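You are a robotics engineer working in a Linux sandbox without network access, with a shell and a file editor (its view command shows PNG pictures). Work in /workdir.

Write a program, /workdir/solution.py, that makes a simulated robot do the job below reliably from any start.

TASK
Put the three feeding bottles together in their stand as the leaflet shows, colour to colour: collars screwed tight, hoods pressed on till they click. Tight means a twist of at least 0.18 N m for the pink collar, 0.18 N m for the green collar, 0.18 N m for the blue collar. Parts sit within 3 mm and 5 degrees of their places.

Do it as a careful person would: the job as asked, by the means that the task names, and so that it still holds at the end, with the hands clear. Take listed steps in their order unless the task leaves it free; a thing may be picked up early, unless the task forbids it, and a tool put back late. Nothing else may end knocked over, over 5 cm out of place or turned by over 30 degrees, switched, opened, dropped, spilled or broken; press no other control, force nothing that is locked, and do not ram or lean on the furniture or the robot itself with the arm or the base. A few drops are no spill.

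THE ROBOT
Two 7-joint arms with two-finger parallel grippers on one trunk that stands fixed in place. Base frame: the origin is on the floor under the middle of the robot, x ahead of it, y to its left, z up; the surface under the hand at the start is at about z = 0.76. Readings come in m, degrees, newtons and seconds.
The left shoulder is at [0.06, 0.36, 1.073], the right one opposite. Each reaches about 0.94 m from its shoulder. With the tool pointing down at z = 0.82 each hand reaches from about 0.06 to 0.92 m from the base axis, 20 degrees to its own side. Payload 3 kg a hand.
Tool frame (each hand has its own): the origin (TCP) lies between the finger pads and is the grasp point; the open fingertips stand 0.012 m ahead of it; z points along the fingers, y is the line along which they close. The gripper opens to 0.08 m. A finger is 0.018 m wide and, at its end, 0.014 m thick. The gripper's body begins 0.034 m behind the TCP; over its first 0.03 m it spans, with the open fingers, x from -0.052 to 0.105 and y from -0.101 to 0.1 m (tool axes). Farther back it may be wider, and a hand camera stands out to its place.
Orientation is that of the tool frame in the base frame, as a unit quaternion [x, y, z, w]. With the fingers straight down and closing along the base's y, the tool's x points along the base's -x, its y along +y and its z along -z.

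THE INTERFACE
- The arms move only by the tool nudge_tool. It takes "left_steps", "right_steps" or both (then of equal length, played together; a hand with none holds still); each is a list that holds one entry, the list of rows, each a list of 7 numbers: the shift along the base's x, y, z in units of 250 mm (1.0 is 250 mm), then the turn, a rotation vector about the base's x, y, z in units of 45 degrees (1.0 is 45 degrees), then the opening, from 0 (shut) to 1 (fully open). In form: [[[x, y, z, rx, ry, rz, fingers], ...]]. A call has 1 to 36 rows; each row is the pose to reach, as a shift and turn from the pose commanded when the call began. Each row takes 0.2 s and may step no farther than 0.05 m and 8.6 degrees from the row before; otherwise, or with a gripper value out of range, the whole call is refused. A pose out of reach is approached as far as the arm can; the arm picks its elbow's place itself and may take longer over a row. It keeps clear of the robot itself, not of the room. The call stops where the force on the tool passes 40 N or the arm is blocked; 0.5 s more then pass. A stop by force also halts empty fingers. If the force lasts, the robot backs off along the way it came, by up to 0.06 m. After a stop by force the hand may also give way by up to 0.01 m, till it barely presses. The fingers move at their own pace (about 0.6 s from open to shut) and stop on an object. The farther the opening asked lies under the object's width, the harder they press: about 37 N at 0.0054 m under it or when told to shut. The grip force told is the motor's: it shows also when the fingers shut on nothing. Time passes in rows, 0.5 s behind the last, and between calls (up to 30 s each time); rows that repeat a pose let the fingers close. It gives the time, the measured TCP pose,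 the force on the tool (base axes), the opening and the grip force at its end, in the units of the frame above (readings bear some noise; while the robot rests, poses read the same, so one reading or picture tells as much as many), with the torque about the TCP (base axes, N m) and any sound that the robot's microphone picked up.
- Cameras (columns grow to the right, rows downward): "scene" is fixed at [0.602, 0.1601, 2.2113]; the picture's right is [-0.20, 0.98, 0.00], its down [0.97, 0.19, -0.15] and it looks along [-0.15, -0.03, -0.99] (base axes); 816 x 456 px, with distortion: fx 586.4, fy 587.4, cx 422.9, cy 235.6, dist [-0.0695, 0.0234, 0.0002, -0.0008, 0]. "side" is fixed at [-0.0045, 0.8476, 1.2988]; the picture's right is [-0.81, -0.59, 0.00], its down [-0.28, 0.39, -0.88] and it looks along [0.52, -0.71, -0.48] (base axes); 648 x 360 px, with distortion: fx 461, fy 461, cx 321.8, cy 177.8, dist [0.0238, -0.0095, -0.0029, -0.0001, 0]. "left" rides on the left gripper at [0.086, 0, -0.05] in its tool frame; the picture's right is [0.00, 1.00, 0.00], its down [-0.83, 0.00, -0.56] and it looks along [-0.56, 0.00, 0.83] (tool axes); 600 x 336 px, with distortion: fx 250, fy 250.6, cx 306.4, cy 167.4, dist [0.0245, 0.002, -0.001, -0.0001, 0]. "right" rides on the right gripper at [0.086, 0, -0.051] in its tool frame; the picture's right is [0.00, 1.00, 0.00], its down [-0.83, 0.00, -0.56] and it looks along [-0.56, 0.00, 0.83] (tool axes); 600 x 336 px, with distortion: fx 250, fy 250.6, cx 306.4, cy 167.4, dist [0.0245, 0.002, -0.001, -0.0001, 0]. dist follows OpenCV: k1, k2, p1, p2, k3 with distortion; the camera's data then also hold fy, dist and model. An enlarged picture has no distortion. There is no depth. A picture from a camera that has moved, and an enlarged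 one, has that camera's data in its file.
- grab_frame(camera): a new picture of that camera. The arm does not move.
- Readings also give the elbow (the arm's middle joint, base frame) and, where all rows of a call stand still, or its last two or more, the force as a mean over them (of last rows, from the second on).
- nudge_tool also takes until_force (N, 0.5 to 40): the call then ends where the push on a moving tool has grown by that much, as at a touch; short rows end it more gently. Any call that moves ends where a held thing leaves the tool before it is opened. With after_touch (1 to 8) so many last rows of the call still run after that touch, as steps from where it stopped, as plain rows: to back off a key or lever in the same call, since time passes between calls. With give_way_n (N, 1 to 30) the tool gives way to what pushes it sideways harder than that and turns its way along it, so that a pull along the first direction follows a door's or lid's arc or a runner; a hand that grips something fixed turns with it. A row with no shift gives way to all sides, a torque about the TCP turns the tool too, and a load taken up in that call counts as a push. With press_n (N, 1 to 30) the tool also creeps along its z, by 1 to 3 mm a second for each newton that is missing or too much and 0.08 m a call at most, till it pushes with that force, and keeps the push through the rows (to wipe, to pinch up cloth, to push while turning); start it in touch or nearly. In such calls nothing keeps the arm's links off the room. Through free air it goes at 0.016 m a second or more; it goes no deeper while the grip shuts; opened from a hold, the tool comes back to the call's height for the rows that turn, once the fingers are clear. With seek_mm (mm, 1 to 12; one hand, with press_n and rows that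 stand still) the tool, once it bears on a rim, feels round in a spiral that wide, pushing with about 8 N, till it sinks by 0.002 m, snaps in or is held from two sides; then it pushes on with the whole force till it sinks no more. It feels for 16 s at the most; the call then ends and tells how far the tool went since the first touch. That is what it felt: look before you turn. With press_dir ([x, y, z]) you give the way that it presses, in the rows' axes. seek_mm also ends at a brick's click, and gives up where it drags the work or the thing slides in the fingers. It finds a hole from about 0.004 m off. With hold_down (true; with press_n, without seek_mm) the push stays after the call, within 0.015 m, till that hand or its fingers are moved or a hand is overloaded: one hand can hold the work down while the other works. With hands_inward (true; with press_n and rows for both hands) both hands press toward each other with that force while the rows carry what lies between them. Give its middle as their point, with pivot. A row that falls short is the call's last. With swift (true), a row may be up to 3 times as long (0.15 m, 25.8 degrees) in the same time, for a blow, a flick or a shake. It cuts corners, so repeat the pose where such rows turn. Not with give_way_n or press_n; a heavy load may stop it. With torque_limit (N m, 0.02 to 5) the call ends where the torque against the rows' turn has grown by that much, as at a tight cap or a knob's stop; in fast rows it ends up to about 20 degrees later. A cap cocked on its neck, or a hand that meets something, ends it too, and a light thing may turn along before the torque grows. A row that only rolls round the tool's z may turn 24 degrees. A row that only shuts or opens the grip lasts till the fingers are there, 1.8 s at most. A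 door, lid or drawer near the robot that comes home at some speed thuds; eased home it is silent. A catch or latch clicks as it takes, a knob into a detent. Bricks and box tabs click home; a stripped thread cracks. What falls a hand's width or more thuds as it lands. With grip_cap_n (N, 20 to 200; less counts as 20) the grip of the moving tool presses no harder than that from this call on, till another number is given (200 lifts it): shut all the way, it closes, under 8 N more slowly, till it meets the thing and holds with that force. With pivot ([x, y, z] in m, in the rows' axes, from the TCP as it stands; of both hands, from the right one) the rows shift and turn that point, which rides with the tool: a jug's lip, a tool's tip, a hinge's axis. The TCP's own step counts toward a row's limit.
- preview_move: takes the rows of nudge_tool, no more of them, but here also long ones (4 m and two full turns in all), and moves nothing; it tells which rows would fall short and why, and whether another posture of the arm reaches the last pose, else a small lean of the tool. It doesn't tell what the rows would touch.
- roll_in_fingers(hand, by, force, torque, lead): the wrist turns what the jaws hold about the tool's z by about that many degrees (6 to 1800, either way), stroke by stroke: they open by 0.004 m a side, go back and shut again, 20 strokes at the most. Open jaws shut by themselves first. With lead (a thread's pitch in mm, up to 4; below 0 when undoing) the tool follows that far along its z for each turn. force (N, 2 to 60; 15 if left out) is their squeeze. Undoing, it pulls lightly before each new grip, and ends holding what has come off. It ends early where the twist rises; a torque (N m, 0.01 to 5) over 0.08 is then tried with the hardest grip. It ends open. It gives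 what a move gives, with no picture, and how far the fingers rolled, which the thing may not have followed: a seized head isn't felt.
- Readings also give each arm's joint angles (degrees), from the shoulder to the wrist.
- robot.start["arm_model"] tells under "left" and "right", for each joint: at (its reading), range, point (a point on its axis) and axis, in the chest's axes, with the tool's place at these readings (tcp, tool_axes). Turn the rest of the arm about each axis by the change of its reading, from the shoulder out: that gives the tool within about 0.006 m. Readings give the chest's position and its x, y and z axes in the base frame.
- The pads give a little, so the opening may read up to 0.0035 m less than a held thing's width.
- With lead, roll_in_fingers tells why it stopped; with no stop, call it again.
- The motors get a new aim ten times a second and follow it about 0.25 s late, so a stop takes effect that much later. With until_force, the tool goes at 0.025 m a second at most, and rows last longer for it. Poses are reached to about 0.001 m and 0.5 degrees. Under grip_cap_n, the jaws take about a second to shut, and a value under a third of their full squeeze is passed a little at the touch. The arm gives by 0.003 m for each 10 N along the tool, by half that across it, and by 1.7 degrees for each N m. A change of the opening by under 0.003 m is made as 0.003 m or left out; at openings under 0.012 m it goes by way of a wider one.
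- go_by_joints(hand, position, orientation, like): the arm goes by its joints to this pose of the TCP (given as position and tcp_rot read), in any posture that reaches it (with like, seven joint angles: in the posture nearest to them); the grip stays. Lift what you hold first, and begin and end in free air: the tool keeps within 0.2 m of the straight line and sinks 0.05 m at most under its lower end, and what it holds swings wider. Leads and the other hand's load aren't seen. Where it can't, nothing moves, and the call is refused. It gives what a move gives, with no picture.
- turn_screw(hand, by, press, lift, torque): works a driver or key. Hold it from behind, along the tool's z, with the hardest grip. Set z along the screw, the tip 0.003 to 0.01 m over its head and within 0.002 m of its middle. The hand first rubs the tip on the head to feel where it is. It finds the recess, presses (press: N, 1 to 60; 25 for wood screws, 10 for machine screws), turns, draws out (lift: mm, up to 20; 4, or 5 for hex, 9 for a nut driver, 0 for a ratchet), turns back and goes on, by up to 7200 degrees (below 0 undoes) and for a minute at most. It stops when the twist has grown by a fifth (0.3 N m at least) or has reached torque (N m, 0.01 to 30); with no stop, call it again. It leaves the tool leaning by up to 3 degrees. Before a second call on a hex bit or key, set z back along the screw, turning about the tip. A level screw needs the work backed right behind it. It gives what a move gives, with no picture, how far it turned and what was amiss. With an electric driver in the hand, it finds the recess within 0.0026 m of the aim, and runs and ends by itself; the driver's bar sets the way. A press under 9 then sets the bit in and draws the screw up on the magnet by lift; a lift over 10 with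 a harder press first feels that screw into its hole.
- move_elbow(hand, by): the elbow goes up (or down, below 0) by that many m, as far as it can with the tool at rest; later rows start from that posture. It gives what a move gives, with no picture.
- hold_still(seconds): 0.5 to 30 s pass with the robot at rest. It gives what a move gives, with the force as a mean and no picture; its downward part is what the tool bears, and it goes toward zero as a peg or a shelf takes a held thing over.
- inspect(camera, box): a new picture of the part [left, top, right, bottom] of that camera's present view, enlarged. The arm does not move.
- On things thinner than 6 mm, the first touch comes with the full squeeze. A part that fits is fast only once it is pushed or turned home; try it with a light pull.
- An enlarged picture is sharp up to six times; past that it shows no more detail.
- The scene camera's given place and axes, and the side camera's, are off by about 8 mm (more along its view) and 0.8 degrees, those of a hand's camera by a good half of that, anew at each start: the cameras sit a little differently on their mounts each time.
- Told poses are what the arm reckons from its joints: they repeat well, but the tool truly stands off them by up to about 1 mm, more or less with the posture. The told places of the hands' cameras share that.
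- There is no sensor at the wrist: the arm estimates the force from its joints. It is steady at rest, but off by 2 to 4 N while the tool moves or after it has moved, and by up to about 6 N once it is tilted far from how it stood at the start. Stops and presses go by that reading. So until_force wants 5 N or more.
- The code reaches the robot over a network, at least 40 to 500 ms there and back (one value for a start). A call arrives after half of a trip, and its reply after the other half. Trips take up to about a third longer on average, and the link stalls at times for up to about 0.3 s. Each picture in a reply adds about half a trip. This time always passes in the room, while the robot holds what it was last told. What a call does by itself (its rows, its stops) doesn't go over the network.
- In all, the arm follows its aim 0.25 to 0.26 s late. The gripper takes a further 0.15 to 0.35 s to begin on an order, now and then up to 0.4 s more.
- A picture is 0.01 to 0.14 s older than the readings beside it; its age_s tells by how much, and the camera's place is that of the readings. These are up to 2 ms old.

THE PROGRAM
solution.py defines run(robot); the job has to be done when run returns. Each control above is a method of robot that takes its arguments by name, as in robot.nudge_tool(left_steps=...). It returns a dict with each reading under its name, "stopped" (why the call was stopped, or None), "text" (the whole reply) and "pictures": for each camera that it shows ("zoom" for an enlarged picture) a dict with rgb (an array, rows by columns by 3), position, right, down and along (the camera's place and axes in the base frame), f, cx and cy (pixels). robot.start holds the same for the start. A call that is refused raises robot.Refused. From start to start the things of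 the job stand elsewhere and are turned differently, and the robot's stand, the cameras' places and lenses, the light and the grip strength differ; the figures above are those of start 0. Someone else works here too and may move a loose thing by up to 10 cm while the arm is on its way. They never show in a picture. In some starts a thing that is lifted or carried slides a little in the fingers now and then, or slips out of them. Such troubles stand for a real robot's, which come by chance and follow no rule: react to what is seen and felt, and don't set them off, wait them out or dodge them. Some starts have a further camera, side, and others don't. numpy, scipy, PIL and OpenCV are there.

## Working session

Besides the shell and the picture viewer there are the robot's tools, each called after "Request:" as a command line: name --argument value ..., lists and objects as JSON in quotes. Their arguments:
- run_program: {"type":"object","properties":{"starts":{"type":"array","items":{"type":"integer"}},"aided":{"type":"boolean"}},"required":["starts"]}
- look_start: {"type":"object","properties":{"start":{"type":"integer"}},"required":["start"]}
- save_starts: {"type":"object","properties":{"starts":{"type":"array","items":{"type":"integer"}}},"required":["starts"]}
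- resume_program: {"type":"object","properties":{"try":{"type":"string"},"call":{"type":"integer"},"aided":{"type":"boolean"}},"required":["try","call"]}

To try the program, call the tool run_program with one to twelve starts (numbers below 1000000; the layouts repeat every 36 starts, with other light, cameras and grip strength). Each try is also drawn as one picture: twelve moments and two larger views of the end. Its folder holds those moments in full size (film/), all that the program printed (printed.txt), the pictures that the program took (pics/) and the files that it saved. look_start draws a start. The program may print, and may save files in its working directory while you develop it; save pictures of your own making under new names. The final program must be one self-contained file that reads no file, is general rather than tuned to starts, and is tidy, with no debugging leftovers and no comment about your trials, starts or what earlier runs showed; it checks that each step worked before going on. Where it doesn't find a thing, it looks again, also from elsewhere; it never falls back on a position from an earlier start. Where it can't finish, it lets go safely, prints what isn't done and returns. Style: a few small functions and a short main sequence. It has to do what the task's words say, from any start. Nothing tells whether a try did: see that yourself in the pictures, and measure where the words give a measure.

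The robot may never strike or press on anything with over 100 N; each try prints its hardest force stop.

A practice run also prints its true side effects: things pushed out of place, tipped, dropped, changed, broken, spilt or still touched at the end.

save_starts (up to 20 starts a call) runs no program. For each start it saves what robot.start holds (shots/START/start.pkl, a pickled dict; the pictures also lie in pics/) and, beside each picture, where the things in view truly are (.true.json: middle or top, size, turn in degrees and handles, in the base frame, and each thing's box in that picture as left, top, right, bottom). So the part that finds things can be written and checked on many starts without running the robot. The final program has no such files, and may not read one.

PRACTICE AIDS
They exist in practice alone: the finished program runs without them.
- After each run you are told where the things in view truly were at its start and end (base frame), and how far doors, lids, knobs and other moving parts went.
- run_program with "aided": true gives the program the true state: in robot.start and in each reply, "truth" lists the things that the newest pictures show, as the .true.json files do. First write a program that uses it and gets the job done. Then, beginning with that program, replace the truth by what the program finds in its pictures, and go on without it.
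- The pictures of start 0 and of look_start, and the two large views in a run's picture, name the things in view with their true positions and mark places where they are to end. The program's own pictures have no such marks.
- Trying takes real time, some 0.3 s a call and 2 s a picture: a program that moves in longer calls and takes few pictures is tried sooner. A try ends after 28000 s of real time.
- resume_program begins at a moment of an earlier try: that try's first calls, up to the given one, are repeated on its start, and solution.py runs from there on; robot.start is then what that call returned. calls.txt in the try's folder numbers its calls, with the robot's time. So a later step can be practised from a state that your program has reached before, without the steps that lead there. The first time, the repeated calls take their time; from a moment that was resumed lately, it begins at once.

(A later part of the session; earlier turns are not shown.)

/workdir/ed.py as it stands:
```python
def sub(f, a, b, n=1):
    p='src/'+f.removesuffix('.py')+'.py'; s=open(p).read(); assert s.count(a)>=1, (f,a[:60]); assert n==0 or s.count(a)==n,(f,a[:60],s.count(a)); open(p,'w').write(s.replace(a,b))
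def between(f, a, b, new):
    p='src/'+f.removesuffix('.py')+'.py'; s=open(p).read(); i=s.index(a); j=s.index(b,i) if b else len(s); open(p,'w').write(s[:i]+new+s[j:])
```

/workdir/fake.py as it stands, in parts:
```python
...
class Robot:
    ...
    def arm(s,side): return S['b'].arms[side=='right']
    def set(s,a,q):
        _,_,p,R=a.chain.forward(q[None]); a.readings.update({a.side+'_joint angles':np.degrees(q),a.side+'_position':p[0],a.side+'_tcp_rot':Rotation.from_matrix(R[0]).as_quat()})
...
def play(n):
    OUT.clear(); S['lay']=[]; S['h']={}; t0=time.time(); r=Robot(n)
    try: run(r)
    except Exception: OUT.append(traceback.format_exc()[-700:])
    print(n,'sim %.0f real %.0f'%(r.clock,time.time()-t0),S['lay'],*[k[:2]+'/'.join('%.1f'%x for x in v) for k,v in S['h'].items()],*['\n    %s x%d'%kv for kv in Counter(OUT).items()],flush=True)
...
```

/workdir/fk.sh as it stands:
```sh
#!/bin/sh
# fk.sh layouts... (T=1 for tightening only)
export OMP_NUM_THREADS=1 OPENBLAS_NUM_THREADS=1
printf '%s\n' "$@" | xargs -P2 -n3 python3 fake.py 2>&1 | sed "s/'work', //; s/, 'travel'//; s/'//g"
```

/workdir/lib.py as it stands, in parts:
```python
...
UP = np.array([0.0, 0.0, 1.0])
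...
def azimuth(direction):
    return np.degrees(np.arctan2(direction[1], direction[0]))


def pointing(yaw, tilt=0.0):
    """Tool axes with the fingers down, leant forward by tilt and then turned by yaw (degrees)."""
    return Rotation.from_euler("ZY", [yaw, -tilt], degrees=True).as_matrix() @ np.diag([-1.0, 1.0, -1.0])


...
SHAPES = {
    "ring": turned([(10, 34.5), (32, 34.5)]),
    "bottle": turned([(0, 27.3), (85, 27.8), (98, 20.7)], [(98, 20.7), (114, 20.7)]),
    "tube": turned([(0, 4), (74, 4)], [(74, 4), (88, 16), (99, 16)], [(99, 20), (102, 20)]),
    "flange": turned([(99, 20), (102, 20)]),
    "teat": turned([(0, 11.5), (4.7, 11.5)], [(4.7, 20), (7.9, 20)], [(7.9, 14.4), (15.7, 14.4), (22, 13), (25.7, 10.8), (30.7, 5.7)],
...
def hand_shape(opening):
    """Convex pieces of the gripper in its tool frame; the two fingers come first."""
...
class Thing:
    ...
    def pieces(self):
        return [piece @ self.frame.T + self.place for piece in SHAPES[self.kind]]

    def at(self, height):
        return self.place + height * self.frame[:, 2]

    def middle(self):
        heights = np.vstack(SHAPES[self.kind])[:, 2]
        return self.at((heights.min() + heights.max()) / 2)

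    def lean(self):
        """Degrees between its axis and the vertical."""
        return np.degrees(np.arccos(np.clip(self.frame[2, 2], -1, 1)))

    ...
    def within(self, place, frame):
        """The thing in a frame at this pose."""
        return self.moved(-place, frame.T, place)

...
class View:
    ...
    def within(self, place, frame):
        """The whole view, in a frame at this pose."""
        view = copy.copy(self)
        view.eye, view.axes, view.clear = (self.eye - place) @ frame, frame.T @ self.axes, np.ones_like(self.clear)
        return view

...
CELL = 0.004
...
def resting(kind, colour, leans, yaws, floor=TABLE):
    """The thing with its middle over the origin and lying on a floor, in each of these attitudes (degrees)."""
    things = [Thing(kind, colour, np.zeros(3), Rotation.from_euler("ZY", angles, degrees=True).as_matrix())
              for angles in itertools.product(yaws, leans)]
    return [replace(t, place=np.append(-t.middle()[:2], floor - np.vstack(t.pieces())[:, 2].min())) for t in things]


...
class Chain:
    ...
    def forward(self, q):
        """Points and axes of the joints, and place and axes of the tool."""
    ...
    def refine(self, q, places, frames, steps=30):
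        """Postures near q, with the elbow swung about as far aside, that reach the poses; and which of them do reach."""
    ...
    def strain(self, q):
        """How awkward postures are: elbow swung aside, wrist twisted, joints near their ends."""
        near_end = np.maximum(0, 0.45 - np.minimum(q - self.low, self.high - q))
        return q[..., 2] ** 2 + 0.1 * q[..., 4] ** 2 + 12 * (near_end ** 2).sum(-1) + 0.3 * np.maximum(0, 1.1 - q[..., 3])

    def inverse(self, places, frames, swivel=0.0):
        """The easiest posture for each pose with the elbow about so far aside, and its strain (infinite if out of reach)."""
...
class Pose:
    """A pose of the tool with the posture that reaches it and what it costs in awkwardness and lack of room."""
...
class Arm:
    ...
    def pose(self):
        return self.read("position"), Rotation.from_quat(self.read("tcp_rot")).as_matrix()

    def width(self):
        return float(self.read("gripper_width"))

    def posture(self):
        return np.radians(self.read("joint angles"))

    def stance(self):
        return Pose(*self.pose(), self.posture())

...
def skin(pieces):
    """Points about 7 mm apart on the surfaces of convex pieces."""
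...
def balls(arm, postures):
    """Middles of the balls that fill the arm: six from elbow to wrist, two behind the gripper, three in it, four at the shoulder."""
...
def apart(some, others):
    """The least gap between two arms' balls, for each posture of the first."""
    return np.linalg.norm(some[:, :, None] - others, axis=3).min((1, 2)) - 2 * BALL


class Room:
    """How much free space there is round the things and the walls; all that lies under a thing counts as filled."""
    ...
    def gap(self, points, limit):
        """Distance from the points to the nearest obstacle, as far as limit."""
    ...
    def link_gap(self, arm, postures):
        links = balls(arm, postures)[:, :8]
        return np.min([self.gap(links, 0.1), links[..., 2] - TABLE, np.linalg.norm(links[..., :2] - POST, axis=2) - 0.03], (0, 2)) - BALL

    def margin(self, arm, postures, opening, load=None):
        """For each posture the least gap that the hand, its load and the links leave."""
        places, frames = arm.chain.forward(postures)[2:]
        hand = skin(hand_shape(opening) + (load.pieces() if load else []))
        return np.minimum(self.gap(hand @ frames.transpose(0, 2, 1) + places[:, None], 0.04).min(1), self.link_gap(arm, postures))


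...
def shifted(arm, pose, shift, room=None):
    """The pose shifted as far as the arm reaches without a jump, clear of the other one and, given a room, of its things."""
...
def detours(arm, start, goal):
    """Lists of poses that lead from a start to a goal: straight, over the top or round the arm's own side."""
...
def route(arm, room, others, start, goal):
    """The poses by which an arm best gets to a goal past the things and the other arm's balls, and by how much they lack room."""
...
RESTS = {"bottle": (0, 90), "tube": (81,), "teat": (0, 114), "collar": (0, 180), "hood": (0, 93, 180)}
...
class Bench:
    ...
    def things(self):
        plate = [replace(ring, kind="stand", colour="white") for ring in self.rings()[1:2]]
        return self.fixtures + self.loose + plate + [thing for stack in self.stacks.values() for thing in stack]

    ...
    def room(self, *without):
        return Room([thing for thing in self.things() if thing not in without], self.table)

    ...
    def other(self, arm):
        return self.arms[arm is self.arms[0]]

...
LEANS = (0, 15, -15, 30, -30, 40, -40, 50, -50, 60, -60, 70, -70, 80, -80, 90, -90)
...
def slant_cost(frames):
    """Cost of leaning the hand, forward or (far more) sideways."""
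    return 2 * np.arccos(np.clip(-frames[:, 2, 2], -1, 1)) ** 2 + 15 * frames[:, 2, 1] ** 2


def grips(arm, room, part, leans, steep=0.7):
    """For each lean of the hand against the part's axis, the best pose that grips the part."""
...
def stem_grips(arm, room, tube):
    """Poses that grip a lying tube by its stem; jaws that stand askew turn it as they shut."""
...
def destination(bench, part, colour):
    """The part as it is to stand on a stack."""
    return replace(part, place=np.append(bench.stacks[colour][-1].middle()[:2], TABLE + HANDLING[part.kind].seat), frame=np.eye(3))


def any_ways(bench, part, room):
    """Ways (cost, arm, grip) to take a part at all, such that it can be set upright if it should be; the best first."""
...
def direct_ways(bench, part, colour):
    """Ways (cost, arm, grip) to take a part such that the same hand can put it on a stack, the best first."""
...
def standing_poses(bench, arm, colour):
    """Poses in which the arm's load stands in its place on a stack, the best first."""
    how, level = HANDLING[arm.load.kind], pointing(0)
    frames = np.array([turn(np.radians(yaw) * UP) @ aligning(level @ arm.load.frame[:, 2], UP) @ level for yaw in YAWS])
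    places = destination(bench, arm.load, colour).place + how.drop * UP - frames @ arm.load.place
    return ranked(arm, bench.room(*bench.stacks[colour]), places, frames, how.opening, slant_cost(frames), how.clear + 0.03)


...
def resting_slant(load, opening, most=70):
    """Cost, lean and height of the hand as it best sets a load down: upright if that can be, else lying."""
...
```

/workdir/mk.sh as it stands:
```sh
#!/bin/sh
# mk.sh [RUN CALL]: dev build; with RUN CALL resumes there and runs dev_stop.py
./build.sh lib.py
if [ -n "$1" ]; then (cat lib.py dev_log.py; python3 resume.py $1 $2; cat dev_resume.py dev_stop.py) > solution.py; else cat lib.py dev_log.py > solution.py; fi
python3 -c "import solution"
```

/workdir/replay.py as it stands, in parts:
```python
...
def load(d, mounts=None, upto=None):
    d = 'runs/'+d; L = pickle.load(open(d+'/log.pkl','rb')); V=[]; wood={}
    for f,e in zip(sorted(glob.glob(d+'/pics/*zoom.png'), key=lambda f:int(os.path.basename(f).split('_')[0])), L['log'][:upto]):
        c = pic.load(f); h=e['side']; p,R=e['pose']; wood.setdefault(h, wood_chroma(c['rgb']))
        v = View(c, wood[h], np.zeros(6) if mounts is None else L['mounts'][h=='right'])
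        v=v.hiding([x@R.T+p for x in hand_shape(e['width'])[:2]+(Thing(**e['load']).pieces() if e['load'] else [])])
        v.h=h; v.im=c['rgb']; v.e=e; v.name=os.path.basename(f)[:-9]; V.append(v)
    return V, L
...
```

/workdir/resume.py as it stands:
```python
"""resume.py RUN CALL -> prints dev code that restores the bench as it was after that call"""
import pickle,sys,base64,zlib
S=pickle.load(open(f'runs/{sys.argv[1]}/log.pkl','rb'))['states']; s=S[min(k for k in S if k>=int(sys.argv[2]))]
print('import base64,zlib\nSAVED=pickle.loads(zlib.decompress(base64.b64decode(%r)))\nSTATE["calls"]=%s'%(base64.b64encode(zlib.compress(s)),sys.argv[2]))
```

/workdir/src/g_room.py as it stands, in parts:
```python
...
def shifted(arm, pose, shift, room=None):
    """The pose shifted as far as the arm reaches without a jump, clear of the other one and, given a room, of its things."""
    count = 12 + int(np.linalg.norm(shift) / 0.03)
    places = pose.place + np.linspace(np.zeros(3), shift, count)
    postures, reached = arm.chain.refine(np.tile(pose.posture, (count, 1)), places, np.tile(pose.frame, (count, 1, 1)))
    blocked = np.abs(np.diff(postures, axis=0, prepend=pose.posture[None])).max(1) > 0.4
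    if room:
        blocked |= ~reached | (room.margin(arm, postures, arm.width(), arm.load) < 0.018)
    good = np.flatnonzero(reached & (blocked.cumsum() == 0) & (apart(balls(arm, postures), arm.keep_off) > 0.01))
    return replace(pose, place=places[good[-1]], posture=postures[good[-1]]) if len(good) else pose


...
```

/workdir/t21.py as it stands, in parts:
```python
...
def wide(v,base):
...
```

View /workdir/shots/26/pics/000_scene.png

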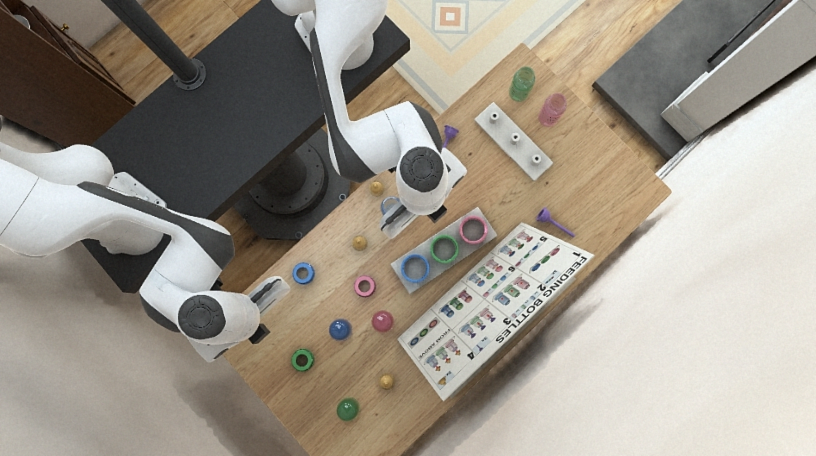

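```bash
cd /workdir && cat > t29b.py <<'E'
import fake,lib,pickle
from lib import *
from builtins import print
np.set_printoptions(suppress=True)
b=pickle.load(open('/tmp/b26.pkl','rb')); tube=[p for p in b.loose if p.kind=='tube'][0]; arm=b.arms[0]; room=b.room(tube)
for skew, opening, heights in ((0,.022,(0.068,0.062)),(15,.028,(0.064,0.058)),(30, 0.036, (0.058,0.048, 0.035, 0.022)), (45, 0.044, (0.05,0.044, 0.034, 0.024)), (55, 0.054, (0.044,0.036, 0.028)),(62, 0.066, (0.04,0.034, 0.029)),(0,.048,(.095,))):
    aims = np.array(list(itertools.product({skew, -skew, 180 + skew, 180 - skew}, (0,10,-10, 20, -20,28,-28, 35, -35,45,-45), heights, (0.005, 0.009))))
    frames = np.array([pointing(azimuth(tube.frame[:, 2]) + yaw, tilt) for yaw, tilt in aims[:, :2]])
    places=tube.at(aims[:, 2:3]) - aims[:, 3:] * frames[:, :, 2]
    q,s=arm.chain.inverse(places,frames); m=room.margin(arm,q,opening)*(s<9); up=arm.chain.refine(q,places+.06*UP,frames)[1]
    for k in np.argsort(-m)[:3]: print(aims[k],round(s[k],2),round(m[k]*1000,1),up[k],np.degrees(q[k]).round(),[round(1000*room.gap(skin([p])@frames[k].T+places[k],.04).min()) for p in hand_shape(opening)])
print(CELL)
E
python3 t29b.py
```

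```text
[0.    0.    0.068 0.005] 0.0 0.0 True [  -4.   51.    0.   85.    0.   43. -169.] [12, 14, 0, 19, 40, 40, 9]
[0.    0.    0.068 0.009] 0.0 0.0 True [  -4.   51.    0.   86.    0.   44. -169.] [12, 26, 0, 20, 40, 40, 9]
[0.    0.    0.062 0.005] 0.0 0.0 True [  -4.   52.    0.   84.    0.   44. -169.] [11, 11, 0, 21, 40, 40, 8]
[-15.      0.      0.064   0.005] 0.01 0.0 True [  -4.   52.    0.   84.    0.   44. -184.] [12, 12, 0, 28, 36, 40, 9]
[-15.      0.      0.064   0.009] 0.01 0.0 True [  -4.   51.    0.   84.    0.   44. -184.] [12, 24, 0, 29, 36, 40, 9]
[-15.      0.      0.058   0.005] 0.01 0.0 True [  -4.   53.    0.   82.    0.   45. -184.] [9, 9, 0, 30, 36, 40, 8]
[-30.    -45.      0.058   0.009] 0.42 4.8 True [ -2.  49.   0.  94. 117.  13.  50.] [5, 5, 8, 34, 24, 36, 40]
[-30.    -45.      0.048   0.009] 0.4 0.0 True [ -2.  50.   0.  92. 115.  13.  53.] [0, 0, 0, 30, 28, 40, 40]
[-30.     28.      0.022   0.009] inf -0.0 False [   1.   75.   -9.   39.   -0.   88. -198.] [-7, -7, 0, 32, -21, 0, 0]
[45.    20.     0.044  0.009] 0.05 4.0 True [  -9.   66.    0.   56.   16.   72. -136.] [6, 6, 4, 16, 37, 40, 40]
[-45.    -28.      0.05    0.009] 0.19 4.0 True [-4. 49. -0. 95. 52. 19. 99.] [6, 6, 6, 40, 4, 24, 40]
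[-45.    -35.      0.05    0.009] 0.16 3.7 True [-4. 49.  0. 95. 73. 20. 80.] [4, 4, 9, 40, 8, 28, 40]
[55.    10.     0.036  0.009] 0.0 6.4 True [  -7.   60.    0.   67.   11.   57. -123.] [6, 6, 8, 8, 40, 40, 32]
[55.    20.     0.044  0.009] 0.02 6.0 True [  -9.   63.    0.   62.   19.   66. -128.] [6, 6, 12, 20, 37, 40, 40]
[125.     20.      0.044   0.009] 0.03 6.0 True [ -6.  51.   0.  90.  31.  28. -72.] [6, 6, 8, 16, 29, 40, 40]
[62.    10.     0.04   0.009] 0.0 8.3 True [  -7.   58.    0.   71.   12.   55. -117.] [8, 8, 16, 12, 40, 40, 28]
[62.    10.     0.034  0.009] 0.0 5.5 True [  -7.   60.    0.   68.   11.   56. -117.] [5, 5, 12, 12, 40, 40, 32]
[62.    20.     0.04   0.009] 0.01 4.1 True [  -9.   62.    0.   64.   21.   63. -123.] [4, 4, 12, 20, 35, 40, 40]
[0.    0.    0.095 0.005] 0.0 0.0 True [  -4.   46.    0.   94.    0.   40. -169.] [0, 27, 0, 36, 40, 40, 21]
[0.    0.    0.095 0.009] 0.0 0.0 True [  -4.   46.    0.   94.    0.   40. -169.] [0, 39, 0, 38, 40, 40, 23]
[ 0.    10.     0.095  0.005] 0.0 0.0 True [  -4.   51.    0.   82.    2.   56. -171.] [0, 22, 0, 31, 40, 40, 12]
0.004
```

```bash
cd /workdir && python3 - <<'E'
from ed import *
between('g_room.py','    def margin(self','def shifted(','''    def hand_gap(self, places, frames, opening, load=None):
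        hand = skin(hand_shape(opening) + (load.pieces() if load else []))
        return self.gap(hand @ frames.transpose(0, 2, 1) + places[:, None], 0.04).min(1)

    def margin(self, arm, postures, opening, load=None):
        """For each posture the least gap that the hand, its load and the links leave."""
        return np.minimum(self.hand_gap(*arm.chain.forward(postures)[2:], opening, load), self.link_gap(arm, postures))


def ranked(arm, room, places, frames, opening, costs=0.0, rise=0.0, swivel=0.0):
    """Those of the poses that the arm reaches, and can rise from, without touching anything; the best first."""
    def arm_gap(postures):
        return 0.55 * np.minimum(room.link_gap(arm, postures), apart(balls(arm, postures), arm.keep_off))

    margins = room.hand_gap(np.array(places), np.array(frames), opening)
    free = np.flatnonzero(margins > 0.003)
    if not len(free):
        return []
    places, frames, costs = np.array(places)[free], np.array(frames)[free], np.broadcast_to(costs, margins.shape)[free]
    postures, strains = arm.chain.inverse(places, frames, swivel)
    raised, reached = arm.chain.refine(postures, places + rise * UP, frames)
    reached &= (strains < np.inf) & (np.abs(raised - postures).max(1) < 0.3 + 5 * rise)
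    margins = reached * np.minimum.reduce([margins[free], arm_gap(postures), arm_gap(raised)])
    across = np.maximum(0, arm.inward * (places[:, 1] - 0.14) - 0.14)
    costs = costs + strains + 5 * np.maximum(0, 1 - margins / 0.022) ** 3 + 20 * across + 0.04 * np.abs(postures - arm.posture()).sum(1)
    costs += arm.whim * np.random.random(len(costs))
    return [Pose(places[k], frames[k], postures[k], opening, costs[k], free[k]) for k in np.argsort(costs) if margins[k] > 0.003]


''')
between('i_plan.py','def stem_grips(','def destination(','''def rough_grips(arm, room, part):
    """Poses that grip a lying part anywhere along it; jaws that stand askew turn it as they shut."""
    poses, surface, top = [], skin(part.pieces()), 0.6 * np.vstack(SHAPES[part.kind])[:, 2].max()
    for skew in (0, 15, 30, 45, 54, 62):
        heights = np.arange(top, 0.015 / np.cos(np.radians(skew)), -0.006)
        if not len(heights) or any(pose.cost < 0.5 + skew / 15 for pose in poses):
            break
        aims = np.array(list(itertools.product({skew, -skew, 180 + skew, 180 - skew}, range(-45, 46, 9), heights, (0.005, 0.009))))
        frames = np.array([pointing(azimuth(part.frame[:, 2]) + yaw, tilt) for yaw, tilt in aims[:, :2]])
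        places = part.at(aims[:, 2:3]) - aims[:, 3:] * frames[:, :, 2]
        costs = slant_cost(frames) + skew / 15 + 30 * (top - aims[:, 2]) + 400 * (aims[:, 3] - 0.005)
        x, y, z = np.moveaxis((surface - places[:, None]) @ frames, 2, 0)
        openings = 0.014 + 0.004 * np.ceil(500 * np.abs(y * (np.abs(x) < 0.012)).max(1))
        openings[((z < -0.031) & (-0.055 < x) & (x < 0.108)).any(1)] = np.inf
        for opening in set(openings[openings < 0.08]):
            these = openings == opening
            poses += ranked(arm, room, places[these], frames[these], opening, costs[these], 0.06)[:1]
    return poses


''')
between('i_plan.py','def any_ways(','def direct_ways(','''def any_ways(bench, part, room):
    """Ways (cost, arm, grip) to take a part at all, such that it can be set upright if it should be; the best first."""
    ways = [(pose.cost, arm, pose) for arm in bench.arms for pose in grips(arm, room, part, LEANS).values()]
    if 60 < part.lean() < 130:
        ways += [(pose.cost, arm, pose) for arm in bench.arms for pose in rough_grips(arm, room, part)]
    if part.lean() > 30 and part.kind != "tube":
        ways = [(cost + resting_slant(part.within(pose.place, pose.frame), pose.opening)[0] / 2, arm, pose) for cost, arm, pose in ways]
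    return sorted(ways, key=lambda way: way[0])


''')
E
./mk.sh; cat > t29b.py <<'E'
import fake,lib,pickle,time
from lib import *
from builtins import print
np.set_printoptions(suppress=True)
b=pickle.load(open('/tmp/b26.pkl','rb')); tube=[p for p in b.loose if p.kind=='tube'][0]; arm=b.arms[0]; room=b.room(tube)
def show(p,room):
    t=time.time(); W=any_ways(b,p,room); print(p,round(time.time()-t,1),'s')
    for c,a,g in W[:5]:
        l=p.within(g.place,g.frame); print('  ',a.side,round(c,2),'open',round(g.opening,3),'h',round(-l.place@l.frame[:,2],3),'skew',round(np.degrees(np.arcsin(l.frame[1,2]))),'tilt',round(np.degrees(np.arccos(-g.frame[2,2]))),room.margin(a,g.posture[None],g.opening).round(4))
show(tube,room); show(tube,Room([],b.table))
for kind,col in (('bottle','pink'),('teat','amber'),('hood','pink')):
    p,=resting(kind,col,[RESTS[kind][1]],[30]); p.place+=[.5,.35,0]; show(p,Room([],b.table))
b=pickle.load(open('/tmp/b15.pkl','rb')); arm=b.arms[1]; print(arm.load, arm.pose(), np.degrees(arm.posture()))
goal=shifted(arm,standing_poses(b,arm,'pink')[0],.04*UP); print(goal.place)
for way in detours(arm,arm.stance(),goal):
    legs = np.vstack([np.linspace(a.posture, c.posture, 10) for a, c in zip([arm.stance(), *way], way)])
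    print((1000*b.room().margin(arm,legs,arm.width(),arm.load)).round().astype(int).tolist())
E
python3 t29b.py
```

```text
tube 1.9 s
   left 7.83 open 0.054 h 0.043 skew -53 tilt 18 [0.0064]
tube 2.2 s
   left 0.09 open 0.054 h 0.099 skew 0 tilt 1 [0.0249]
   left 0.15 open 0.054 h 0.099 skew 0 tilt 1 [0.0249]
   left 0.15 open 0.054 h 0.098 skew 0 tilt 9 [0.0209]
   left 0.17 open 0.054 h 0.101 skew 0 tilt 11 [0.0211]
   left 0.2 open 0.054 h 0.098 skew 0 tilt 9 [0.0209]
pink bottle 1.7 s
   left 0.41 open 0.062 h 0.113 skew 0 tilt 20 [0.04]
   left 0.47 open 0.062 h 0.113 skew 0 tilt 20 [0.04]
   left 0.73 open 0.062 h 0.114 skew 0 tilt 30 [0.0186]
   left 0.77 open 0.062 h 0.114 skew 0 tilt 30 [0.04]
   left 1.2 open 0.062 h 0.115 skew 0 tilt 40 [0.04]
teat 1.6 s
   left 3.24 open 0.046 h 0.018 skew 0 tilt 24 [0.0075]
   left 4.09 open 0.054 h 0.019 skew 0 tilt 9 [0.0084]
   left 4.17 open 0.042 h 0.024 skew 0 tilt 9 [0.013]/workdir/t29b.py:9: RuntimeWarning: invalid value encountered in arccos
  l=p.within(g.place,g.frame); print('  ',a.side,round(c,2),'open',round(g.opening,3),'h',round(-l.place@l.frame[:,2],3),'skew',round(np.degrees(np.arcsin(l.frame[1,2]))),'tilt',round(np.degrees(np.arccos(-g.frame[2,2]))),room.margin(a,g.posture[None],g.opening).round(4))
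Traceback (most recent call last):
  File "/workdir/t29b.py", line 12, in <module>
    p,=resting(kind,col,[RESTS[kind][1]],[30]); p.place+=[.5,.35,0]; show(p,Room([],b.table))
                                                                     ~~~~^^^^^^^^^^^^^^^^^^^^
  File "/workdir/t29b.py", line 9, in show
    l=p.within(g.place,g.frame); print('  ',a.side,round(c,2),'open',round(g.opening,3),'h',round(-l.place@l.frame[:,2],3),'skew',round(np.degrees(np.arcsin(l.frame[1,2]))),'tilt',round(np.degrees(np.arccos(-g.frame[2,2]))),room.margin(a,g.posture[None],g.opening).round(4))
                                                                                                                                                                                    ~~~~~^^^^^^^^^^^^^^^^^^^^^^^^^^^^^^^^^^^^^^
ValueError: cannot convert float NaN to integer
```

```bash
cd /workdir && sed -i 's/np.arccos(-g.frame\[2,2\])/np.arccos(min(1,-g.frame[2,2]))/; s/^show(tube.*//; s/((.bottle.,.pink.),(.teat.,.amber.),(.hood.,.pink.))/(("hood","pink"),)/' t29b.py && python3 t29b.py
```

```text
pink hood 1.4 s
   left 0.59 open 0.07 h 0.026 skew 0 tilt 23 [0.0392]
   left 0.63 open 0.07 h 0.024 skew 0 tilt 13 [0.04]
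   left 0.83 open 0.07 h 0.029 skew 0 tilt 0 [0.04]
   left 0.96 open 0.07 h 0.022 skew 0 tilt 3 [0.04]
   left 1.66 open 0.07 h 0.027 skew 0 tilt 33 [0.0369]
teat (array([ 0.34983234, -0.04400622,  0.86488163]), array([[-0.00686816, -0.99990871,  0.01163587],
       [-0.96381416,  0.00972029,  0.26639778],
       [-0.26648656, -0.00938515, -0.96379294]])) [  32.18675523   19.79528845    5.75181683  125.9458045  -157.12450646
  -26.12450646  108.03671971]
[0.31702225 0.04065483 0.94592048]
[40, 0, 0, 9, 13, 15, 18, 21, 34, 36]
[40, 9, 0, 8, 27, 33, 40, 40, 40, 40, 40, 40, 40, 40, 40, 40, 40, 40, 40, 36]
[40, 40, 40, 40, 40, 40, 40, 40, 40, 40, 40, 0, 0, 9, 13, 15, 18, 21, 34, 36]
[40, 0, 8, 9, 29, 40, 40, 40, 40, 40, 40, 40, 40, 40, 40, 40, 40, 40, 40, 36]
[40, 40, 40, 40, 40, 40, 40, 40, 40, 40, 40, 0, 8, 9, 29, 40, 40, 40, 40, 40, 40, 40, 40, 40, 40, 40, 40, 40, 40, 36]
[40, 4, 9, 40, 40, 40, 40, 40, 40, 40, 40, 40, 40, 40, 40, 40, 40, 40, 40, 36]
[40, 40, 40, 40, 40, 40, 40, 40, 40, 40, 40, 0, 0, 9, 13, 15, 18, 21, 34, 36]
[40, 10, 16, 40, 40, 40, 40, 40, 40, 40, 40, 40, 40, 40, 40, 40, 40, 40, 40, 36]
[40, 40, 40, 40, 40, 40, 40, 40, 40, 40, 40, 10, 16, 40, 40, 40, 40, 40, 40, 40, 40, 40, 40, 40, 40, 40, 40, 40, 40, 36]
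[40, 29, 18, 23, 36, 40, 40, 40, 40, 40, 40, 40, 40, 40, 40, 40, 40, 40, 40, 36]
[40, 40, 40, 40, 40, 40, 40, 40, 40, 40, 40, 0, 0, 9, 13, 15, 18, 21, 34, 36]
[40, 7, 23, 31, 40, 40, 40, 40, 40, 40, 40, 40, 40, 40, 40, 40, 40, 40, 40, 36]
[40, 40, 40, 40, 40, 40, 40, 40, 40, 40, 40, 7, 23, 31, 40, 40, 40, 40, 40, 40, 40, 40, 40, 40, 40, 40, 40, 40, 40, 36]
[40, 15, 29, 40, 40, 40, 40, 40, 40, 28, 28, 40, 40, 40, 40, 40, 40, 40, 40, 36]
[40, 40, 40, 40, 40, 40, 40, 40, 40, 40, 40, 0, 0, 9, 13, 15, 18, 21, 34, 36]
[40, 25, 37, 40, 40, 40, 40, 40, 40, 12, 12, 28, 40, 40, 40, 40, 40, 40, 40, 36]
[40, 40, 40, 40, 40, 40, 40, 40, 40, 40, 40, 25, 37, 40, 40, 40, 40, 40, 40, 12, 12, 28, 40, 40, 40, 40, 40, 40, 40, 36]
```

```bash
cd /workdir && python3 - <<'E'
from ed import *
sub('g_room.py','''        blocked |= ~reached | (room.margin(arm, postures, arm.width(), arm.load) < 0.018)
''','''        blocked |= ~reached | (room.margin(arm, postures, arm.width(), arm.load) < 0.018)
        blocked |= arm.chain.strain(postures) > arm.chain.strain(pose.posture) + 0.5
''')
sub('g_room.py','clear of the other one and, given a room, of its things."""','clear of the other one; given a room, clear of it and at ease."""')
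E
./mk.sh; time ./fk.sh 15 27 28 26 29 30 | grep -v "room [34] other" | cut -c1-300
```

```text
26 sim 949 real 133 [tube] bo0.7/0.6/0.4 tu0.3/0.7/2.2 te0.3/0.1/1.1 co0.6/0.3/1.2 ho0.6/0.4/1.2 
    l swing [add, fetch, lay_down, lay_down, go, carry, rise, slide] room 0 other 462 x1
15 sim 931 real 153 [tube] bo0.7/0.4/0.2 tu0.5/0.7/2.1 te0.5/0.4/0.8 co0.6/0.2/1.0 ho1.0/0.1/1.0 
    l swing [add, fetch, take_anyhow, pick, go] room 0 other 411 x1 
27 sim 965 real 118 [tube] tu0.5/1.2/1.5 bo0.5/0.5/0.6 te0.5/0.3/0.9 co0.9/0.3/0.9 ho1.1/0.1/1.3 
    short [add, line_up, go, carry, rise, slide] 8 mm x1
29 sim 999 real 145 [tube, tube] bo0.4/0.7/0.0 tu0.6/0.7/1.8 te0.4/0.7/0.9 co0.6/0.2/1.1 ho0.9/0.2/1.1 
28 sim 970 real 124 [tube, tube] bo0.7/0.3/0.5 tu0.8/0.9/1.4 te0.4/0.5/0.7 co0.6/0.6/1.0 ho0.3/0.2/1.6 
30 sim 984 real 134 [teat, tube] te0.8/0.3/0.9 bo0.6/0.5/0.0 tu0.4/0.8/2.6 co0.3/0.1/1.1 ho0.8/0.4/1.1 
real	6m53.286s
user	13m2.982s
sys	0m14.801s
```

```bash
cd /workdir && cat > t29.py <<'E'
import fake,lib,sys
from lib import *
import replay
from builtins import print
replay.print=print
import pickle
class Stop(BaseException): pass
_tr=lib.travel
def travel(arm,other,room,goal):
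    way,lack=route(arm, room, balls(other, other.posture()[None]), arm.stance(), goal)
    legs = np.vstack([np.linspace(a.posture, c.posture, 15) for a, c in zip([arm.stance(), *way], way)])
    m=room.margin(arm,legs,arm.width(),arm.load)
    if m.min()<.004:
        print(arm.side,arm.load,arm.pose()[0],goal.place,goal.cost,np.degrees(goal.posture).round(),lack,(1000*m).round(),arm.width())
        pickle.dump((fake.S['b'],goal),open('/tmp/b%s.pkl'%sys.argv[1],'wb'))
        print([round(1000*room.gap(skin([p])@goal.frame.T+goal.place,.04).min()) for p in hand_shape(arm.width())],goal.frame.round(2))
        raise Stop
    _tr(arm,other,room,goal)
lib.travel=travel
try: fake.play(int(sys.argv[1]))
except Stop: pass
for t in fake.S['b'].things():
    if t.kind in('tube','stand','leaflet','rack'): print(t,t.place.round(3),t.middle().round(3),round(t.lean()),round(azimuth(t.frame[:,2 if t.lean()>30 else 0])))
E
python3 t29.py 15
```

```text
left None [0.396 0.077 0.967] [0.25210689 0.47829099 0.79786267] 6.280553239702458 [ -42.    2.    0.  169. -139.    8. -127.] 0.001600000075995922 [40. 40. 40. 40. 40. 40. 40. 40. 40. 40. 40. 40. 40. 40. 40. 40. 40. 40.
 40. 40. 40. 40. 40. 40. 32. 21. 13.  7.  0.  6.] 0.05399999999999999
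[6, 12, 34, 40, 29, 40, 40] [[ 0.72 -0.68  0.13]
 [-0.69 -0.68  0.23]
 [-0.07 -0.26 -0.96]]
leaflet [0.653 0.083 0.76 ] [0.653 0.083 0.893] 0 0
rack [0.404 0.44  0.76 ] [0.404 0.44  0.781] 0 0
tube [0.323 0.412 0.771] [0.286 0.447 0.775] 86 136
stand [0.396 0.077 0.76 ] [0.396 0.077 0.765] 0 25
tube [0.396 0.077 0.785] [0.396 0.077 0.836] 0 0
tube [0.474 0.113 0.785] [0.474 0.113 0.836] 0 0
```

```bash
cd /workdir && cat > t29b.py <<'E'
import fake,lib,pickle,time
from lib import *
from builtins import print
np.set_printoptions(suppress=True)
b,goal=pickle.load(open('/tmp/b15.pkl','rb')); p=[p for p in b.loose if p.kind=='tube'][0]; arm=b.arms[0]; room=b.room(p)
_r=lib.ranked
for sw in (0,-.5,-.9,-1.3,.5,.9):
    lib.ranked=lambda *a,**k:_r(*a,**dict(k,swivel=sw))
    W=any_ways(b,p,room); print(sw)
    for c,a,g in W[:3]:
        l=p.within(g.place,g.frame); print('  ',a.side,round(c,2),'open',round(g.opening,3),'h',round(-l.place@l.frame[:,2],3),'skew',round(np.degrees(np.arcsin(l.frame[1,2]))),'tilt',round(np.degrees(np.arccos(min(1,-g.frame[2,2])))),room.margin(a,g.posture[None],g.opening).round(4),np.degrees(g.posture).round(),(shifted(a,g,.2*UP).place-g.place).round(3)[2],a.chain.forward(g.posture[None])[0][0,3].round(2))
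E
python3 t29b.py
```

```text
0
   left 6.28 open 0.054 h 0.098 skew 0 tilt 16 [0.004] [ -40.    6.    0.  168. -144.    9. -120.] 0.012 [0.15 0.43 1.38]
   left 6.41 open 0.054 h 0.098 skew 0 tilt 16 [0.004] [ -40.    6.    0.  168. -144.    9.   60.] 0.012 [0.15 0.43 1.38]
   left 6.81 open 0.05 h 0.063 skew -30 tilt 9 [0.008] [ -78.   15.   30.  162. -138.   -0. -104.] 0.106 [0.13 0.5  1.36]
-0.5
   left 5.73 open 0.066 h 0.063 skew 30 tilt 18 [0.0089] [  14.    7.  -29.  169.  133.   16. -160.] 0.012 [0.18 0.37 1.38]
   left 6.21 open 0.022 h 0.044 skew 0 tilt 0 [0.004] [  -3.   18.  -28.  155. -139.  -12. -115.] 0.071 [0.22 0.41 1.35]
   left 6.79 open 0.05 h 0.062 skew -30 tilt 9 [0.004] [ -83.   17.   34.  163. -134.    2. -111.] 0.035 [0.12 0.51 1.35]
-0.9
   left 6.46 open 0.066 h 0.063 skew 30 tilt 18 [0.0089] [  40.   10.  -52.  170.  130.   20. -153.] 0.141 [0.18 0.34 1.38]
   left 6.55 open 0.022 h 0.06 skew 0 tilt 9 [0.004] [  26.   26.  -51.  153. -139.  -18. -107.] 0.059 [0.25 0.34 1.34]
   left 7.39 open 0.03 h 0.06 skew 15 tilt 9 [0.004] [  26.   24.  -51.  155. -140.  -15. -121.] 0.071 [0.24 0.34 1.34]
-1.3
   left 6.53 open 0.066 h 0.063 skew 30 tilt 18 [0.0089] [  42.   10.  -53.  170.  129.   20. -153.] 0.141 [0.18 0.34 1.38]
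   left 7.44 open 0.054 h 0.098 skew 0 tilt 16 [0.004] [  75.   56.  -76.  167.   80.   63. -126.] 0.2 [0.21 0.12 1.23]
   left 7.55 open 0.054 h 0.098 skew 0 tilt 16 [0.004] [ 77.  65. -76. 167.  85.  72.  53.] 0.2 [0.2  0.09 1.19]
0.5
   left 6.22 open 0.026 h 0.065 skew 0 tilt 18 [0.004] [ -92.   25.   34.  159. -140.   -6. -144.] 0.082 [0.1  0.56 1.33]
   left 6.25 open 0.022 h 0.05 skew 0 tilt 0 [0.004] [-39.  17.  31. 157. 133. -12.  -7.] 0.071 [0.21 0.43 1.35]
   left 6.38 open 0.03 h 0.063 skew 15 tilt 18 [0.004] [-108.   28.   45.  163. -139.    3.   44.] 0.094 [0.05 0.57 1.32]
0.9
   left 6.26 open 0.066 h 0.063 skew -30 tilt 18 [0.0089] [-118.   32.   54.  166. -140.   11. -123.] 0.059 [0.02 0.57 1.32]
   left 6.88 open 0.07 h 0.063 skew -30 tilt 27 [0.0089] [-139.   49.   51.  169. -141.   18. -147.] 0.071 [-0.11  0.59  1.24]
   left 7.23 open 0.054 h 0.098 skew 0 tilt 16 [0.004] [ -94.    8.   49.  170. -136.   14. -135.] 0.129 [0.12 0.46 1.38]
```

```bash
cd /workdir && python3 - <<'E'
from ed import *
between('e_chain.py','    def strain(','        q, reached = self.refine(q.reshape','''    def strain(self, q):
        """How awkward postures are: elbow swung aside, wrist twisted, joints near their ends."""
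        near_end = np.maximum(0, 0.45 - np.minimum(q - self.low, self.high - q))
        twist = 0.1 * q[..., 4] ** 2 + 10 * np.maximum(0, np.abs(q[..., 4]) - 2.0) ** 2
        return q[..., 2] ** 2 + twist + 12 * (near_end ** 2).sum(-1) + 0.3 * np.maximum(0, 1.1 - q[..., 3])

    def inverse(self, places, frames, swivel=0.0):
        """The easiest posture for each pose, and its strain (infinite if out of reach); near the shoulder the elbow may swing wide."""
        middle, reach = (self.low[6] + self.high[6]) / 2, places - 0.2 * frames[:, :, 2] - self.points[0]
        swivels = (swivel, -1.3, 1.3) if np.linalg.norm(places[:, :2] - self.points[0, :2], axis=1).min() < 0.28 else (swivel,)
        seeds = np.array([[0, 0.2 + 0.8 * abs(aside), aside, 1.9, twist, 1.0, middle + roll]
                          for aside in swivels for twist in (-1.2, 1.2) for roll in (-1.9, 0, 1.9)])
        q = np.tile(seeds, (len(places), 1, 1))
        q[:, :, 0] = (self.axes[0, 2] * np.arctan2(reach[:, 1], reach[:, 0]))[:, None] - seeds[:, 2]
''')
E
./mk.sh; sed -i 's/for sw in (0,.*/for sw in (0,):/; s/W\[:3\]/W[:8]/' t29b.py; python3 t29b.py
```

```text
0
   left 7.55 open 0.054 h 0.098 skew 0 tilt 16 [0.004] [ 77.  65. -76. 167.  85.  72.  53.] 0.2 [0.2  0.09 1.19]
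   left 7.62 open 0.054 h 0.098 skew 0 tilt 16 [0.004] [-140.   64.   76.  167.  -84.   70.  -24.] 0.2 [-0.11  0.61  1.19]
   left 7.73 open 0.042 h 0.066 skew -15 tilt 27 [0.008] [-141.   50.   50.  170. -121.   17. -183.] 0.082 [-0.12  0.58  1.24]
   left 8.02 open 0.05 h 0.06 skew 30 tilt 18 [0.004] [ 92.  72. -71. 165.  84.  70. -80.] 0.2 [0.13 0.05 1.15]
   left 8.05 open 0.054 h 0.1 skew 0 tilt 16 [0.0035] [ 71.  62. -78. 168.  88.  74.  45.] 0.2 [0.23 0.12 1.21]
   left 8.19 open 0.066 h 0.058 skew 30 tilt 27 [0.004] [-18.   6.   0. 166. -26.  33.  -7.] 0.2 [0.17 0.4  1.38]
   left 8.8 open 0.03 h 0.059 skew 15 tilt 18 [0.004] [ 93.  64. -70. 167.  82.  58. -90.] 0.2 [0.12 0.06 1.19]
   left 8.84 open 0.038 h 0.057 skew -30 tilt 9 [0.004] [ -34.   18.  -10.  156. -132.  -15.   15.] 0.071 [0.2  0.47 1.35]
```

```bash
cd /workdir && ./mk.sh && (nohup ./fk.sh 15 0 1 2 3 4 5 6 7 8 9 10 11 12 13 14 16 17 18 19 20 21 22 23 31 32 33 34 35 24 > /tmp/fk_all.txt 2>&1 &)
```

```text
(no output)
```

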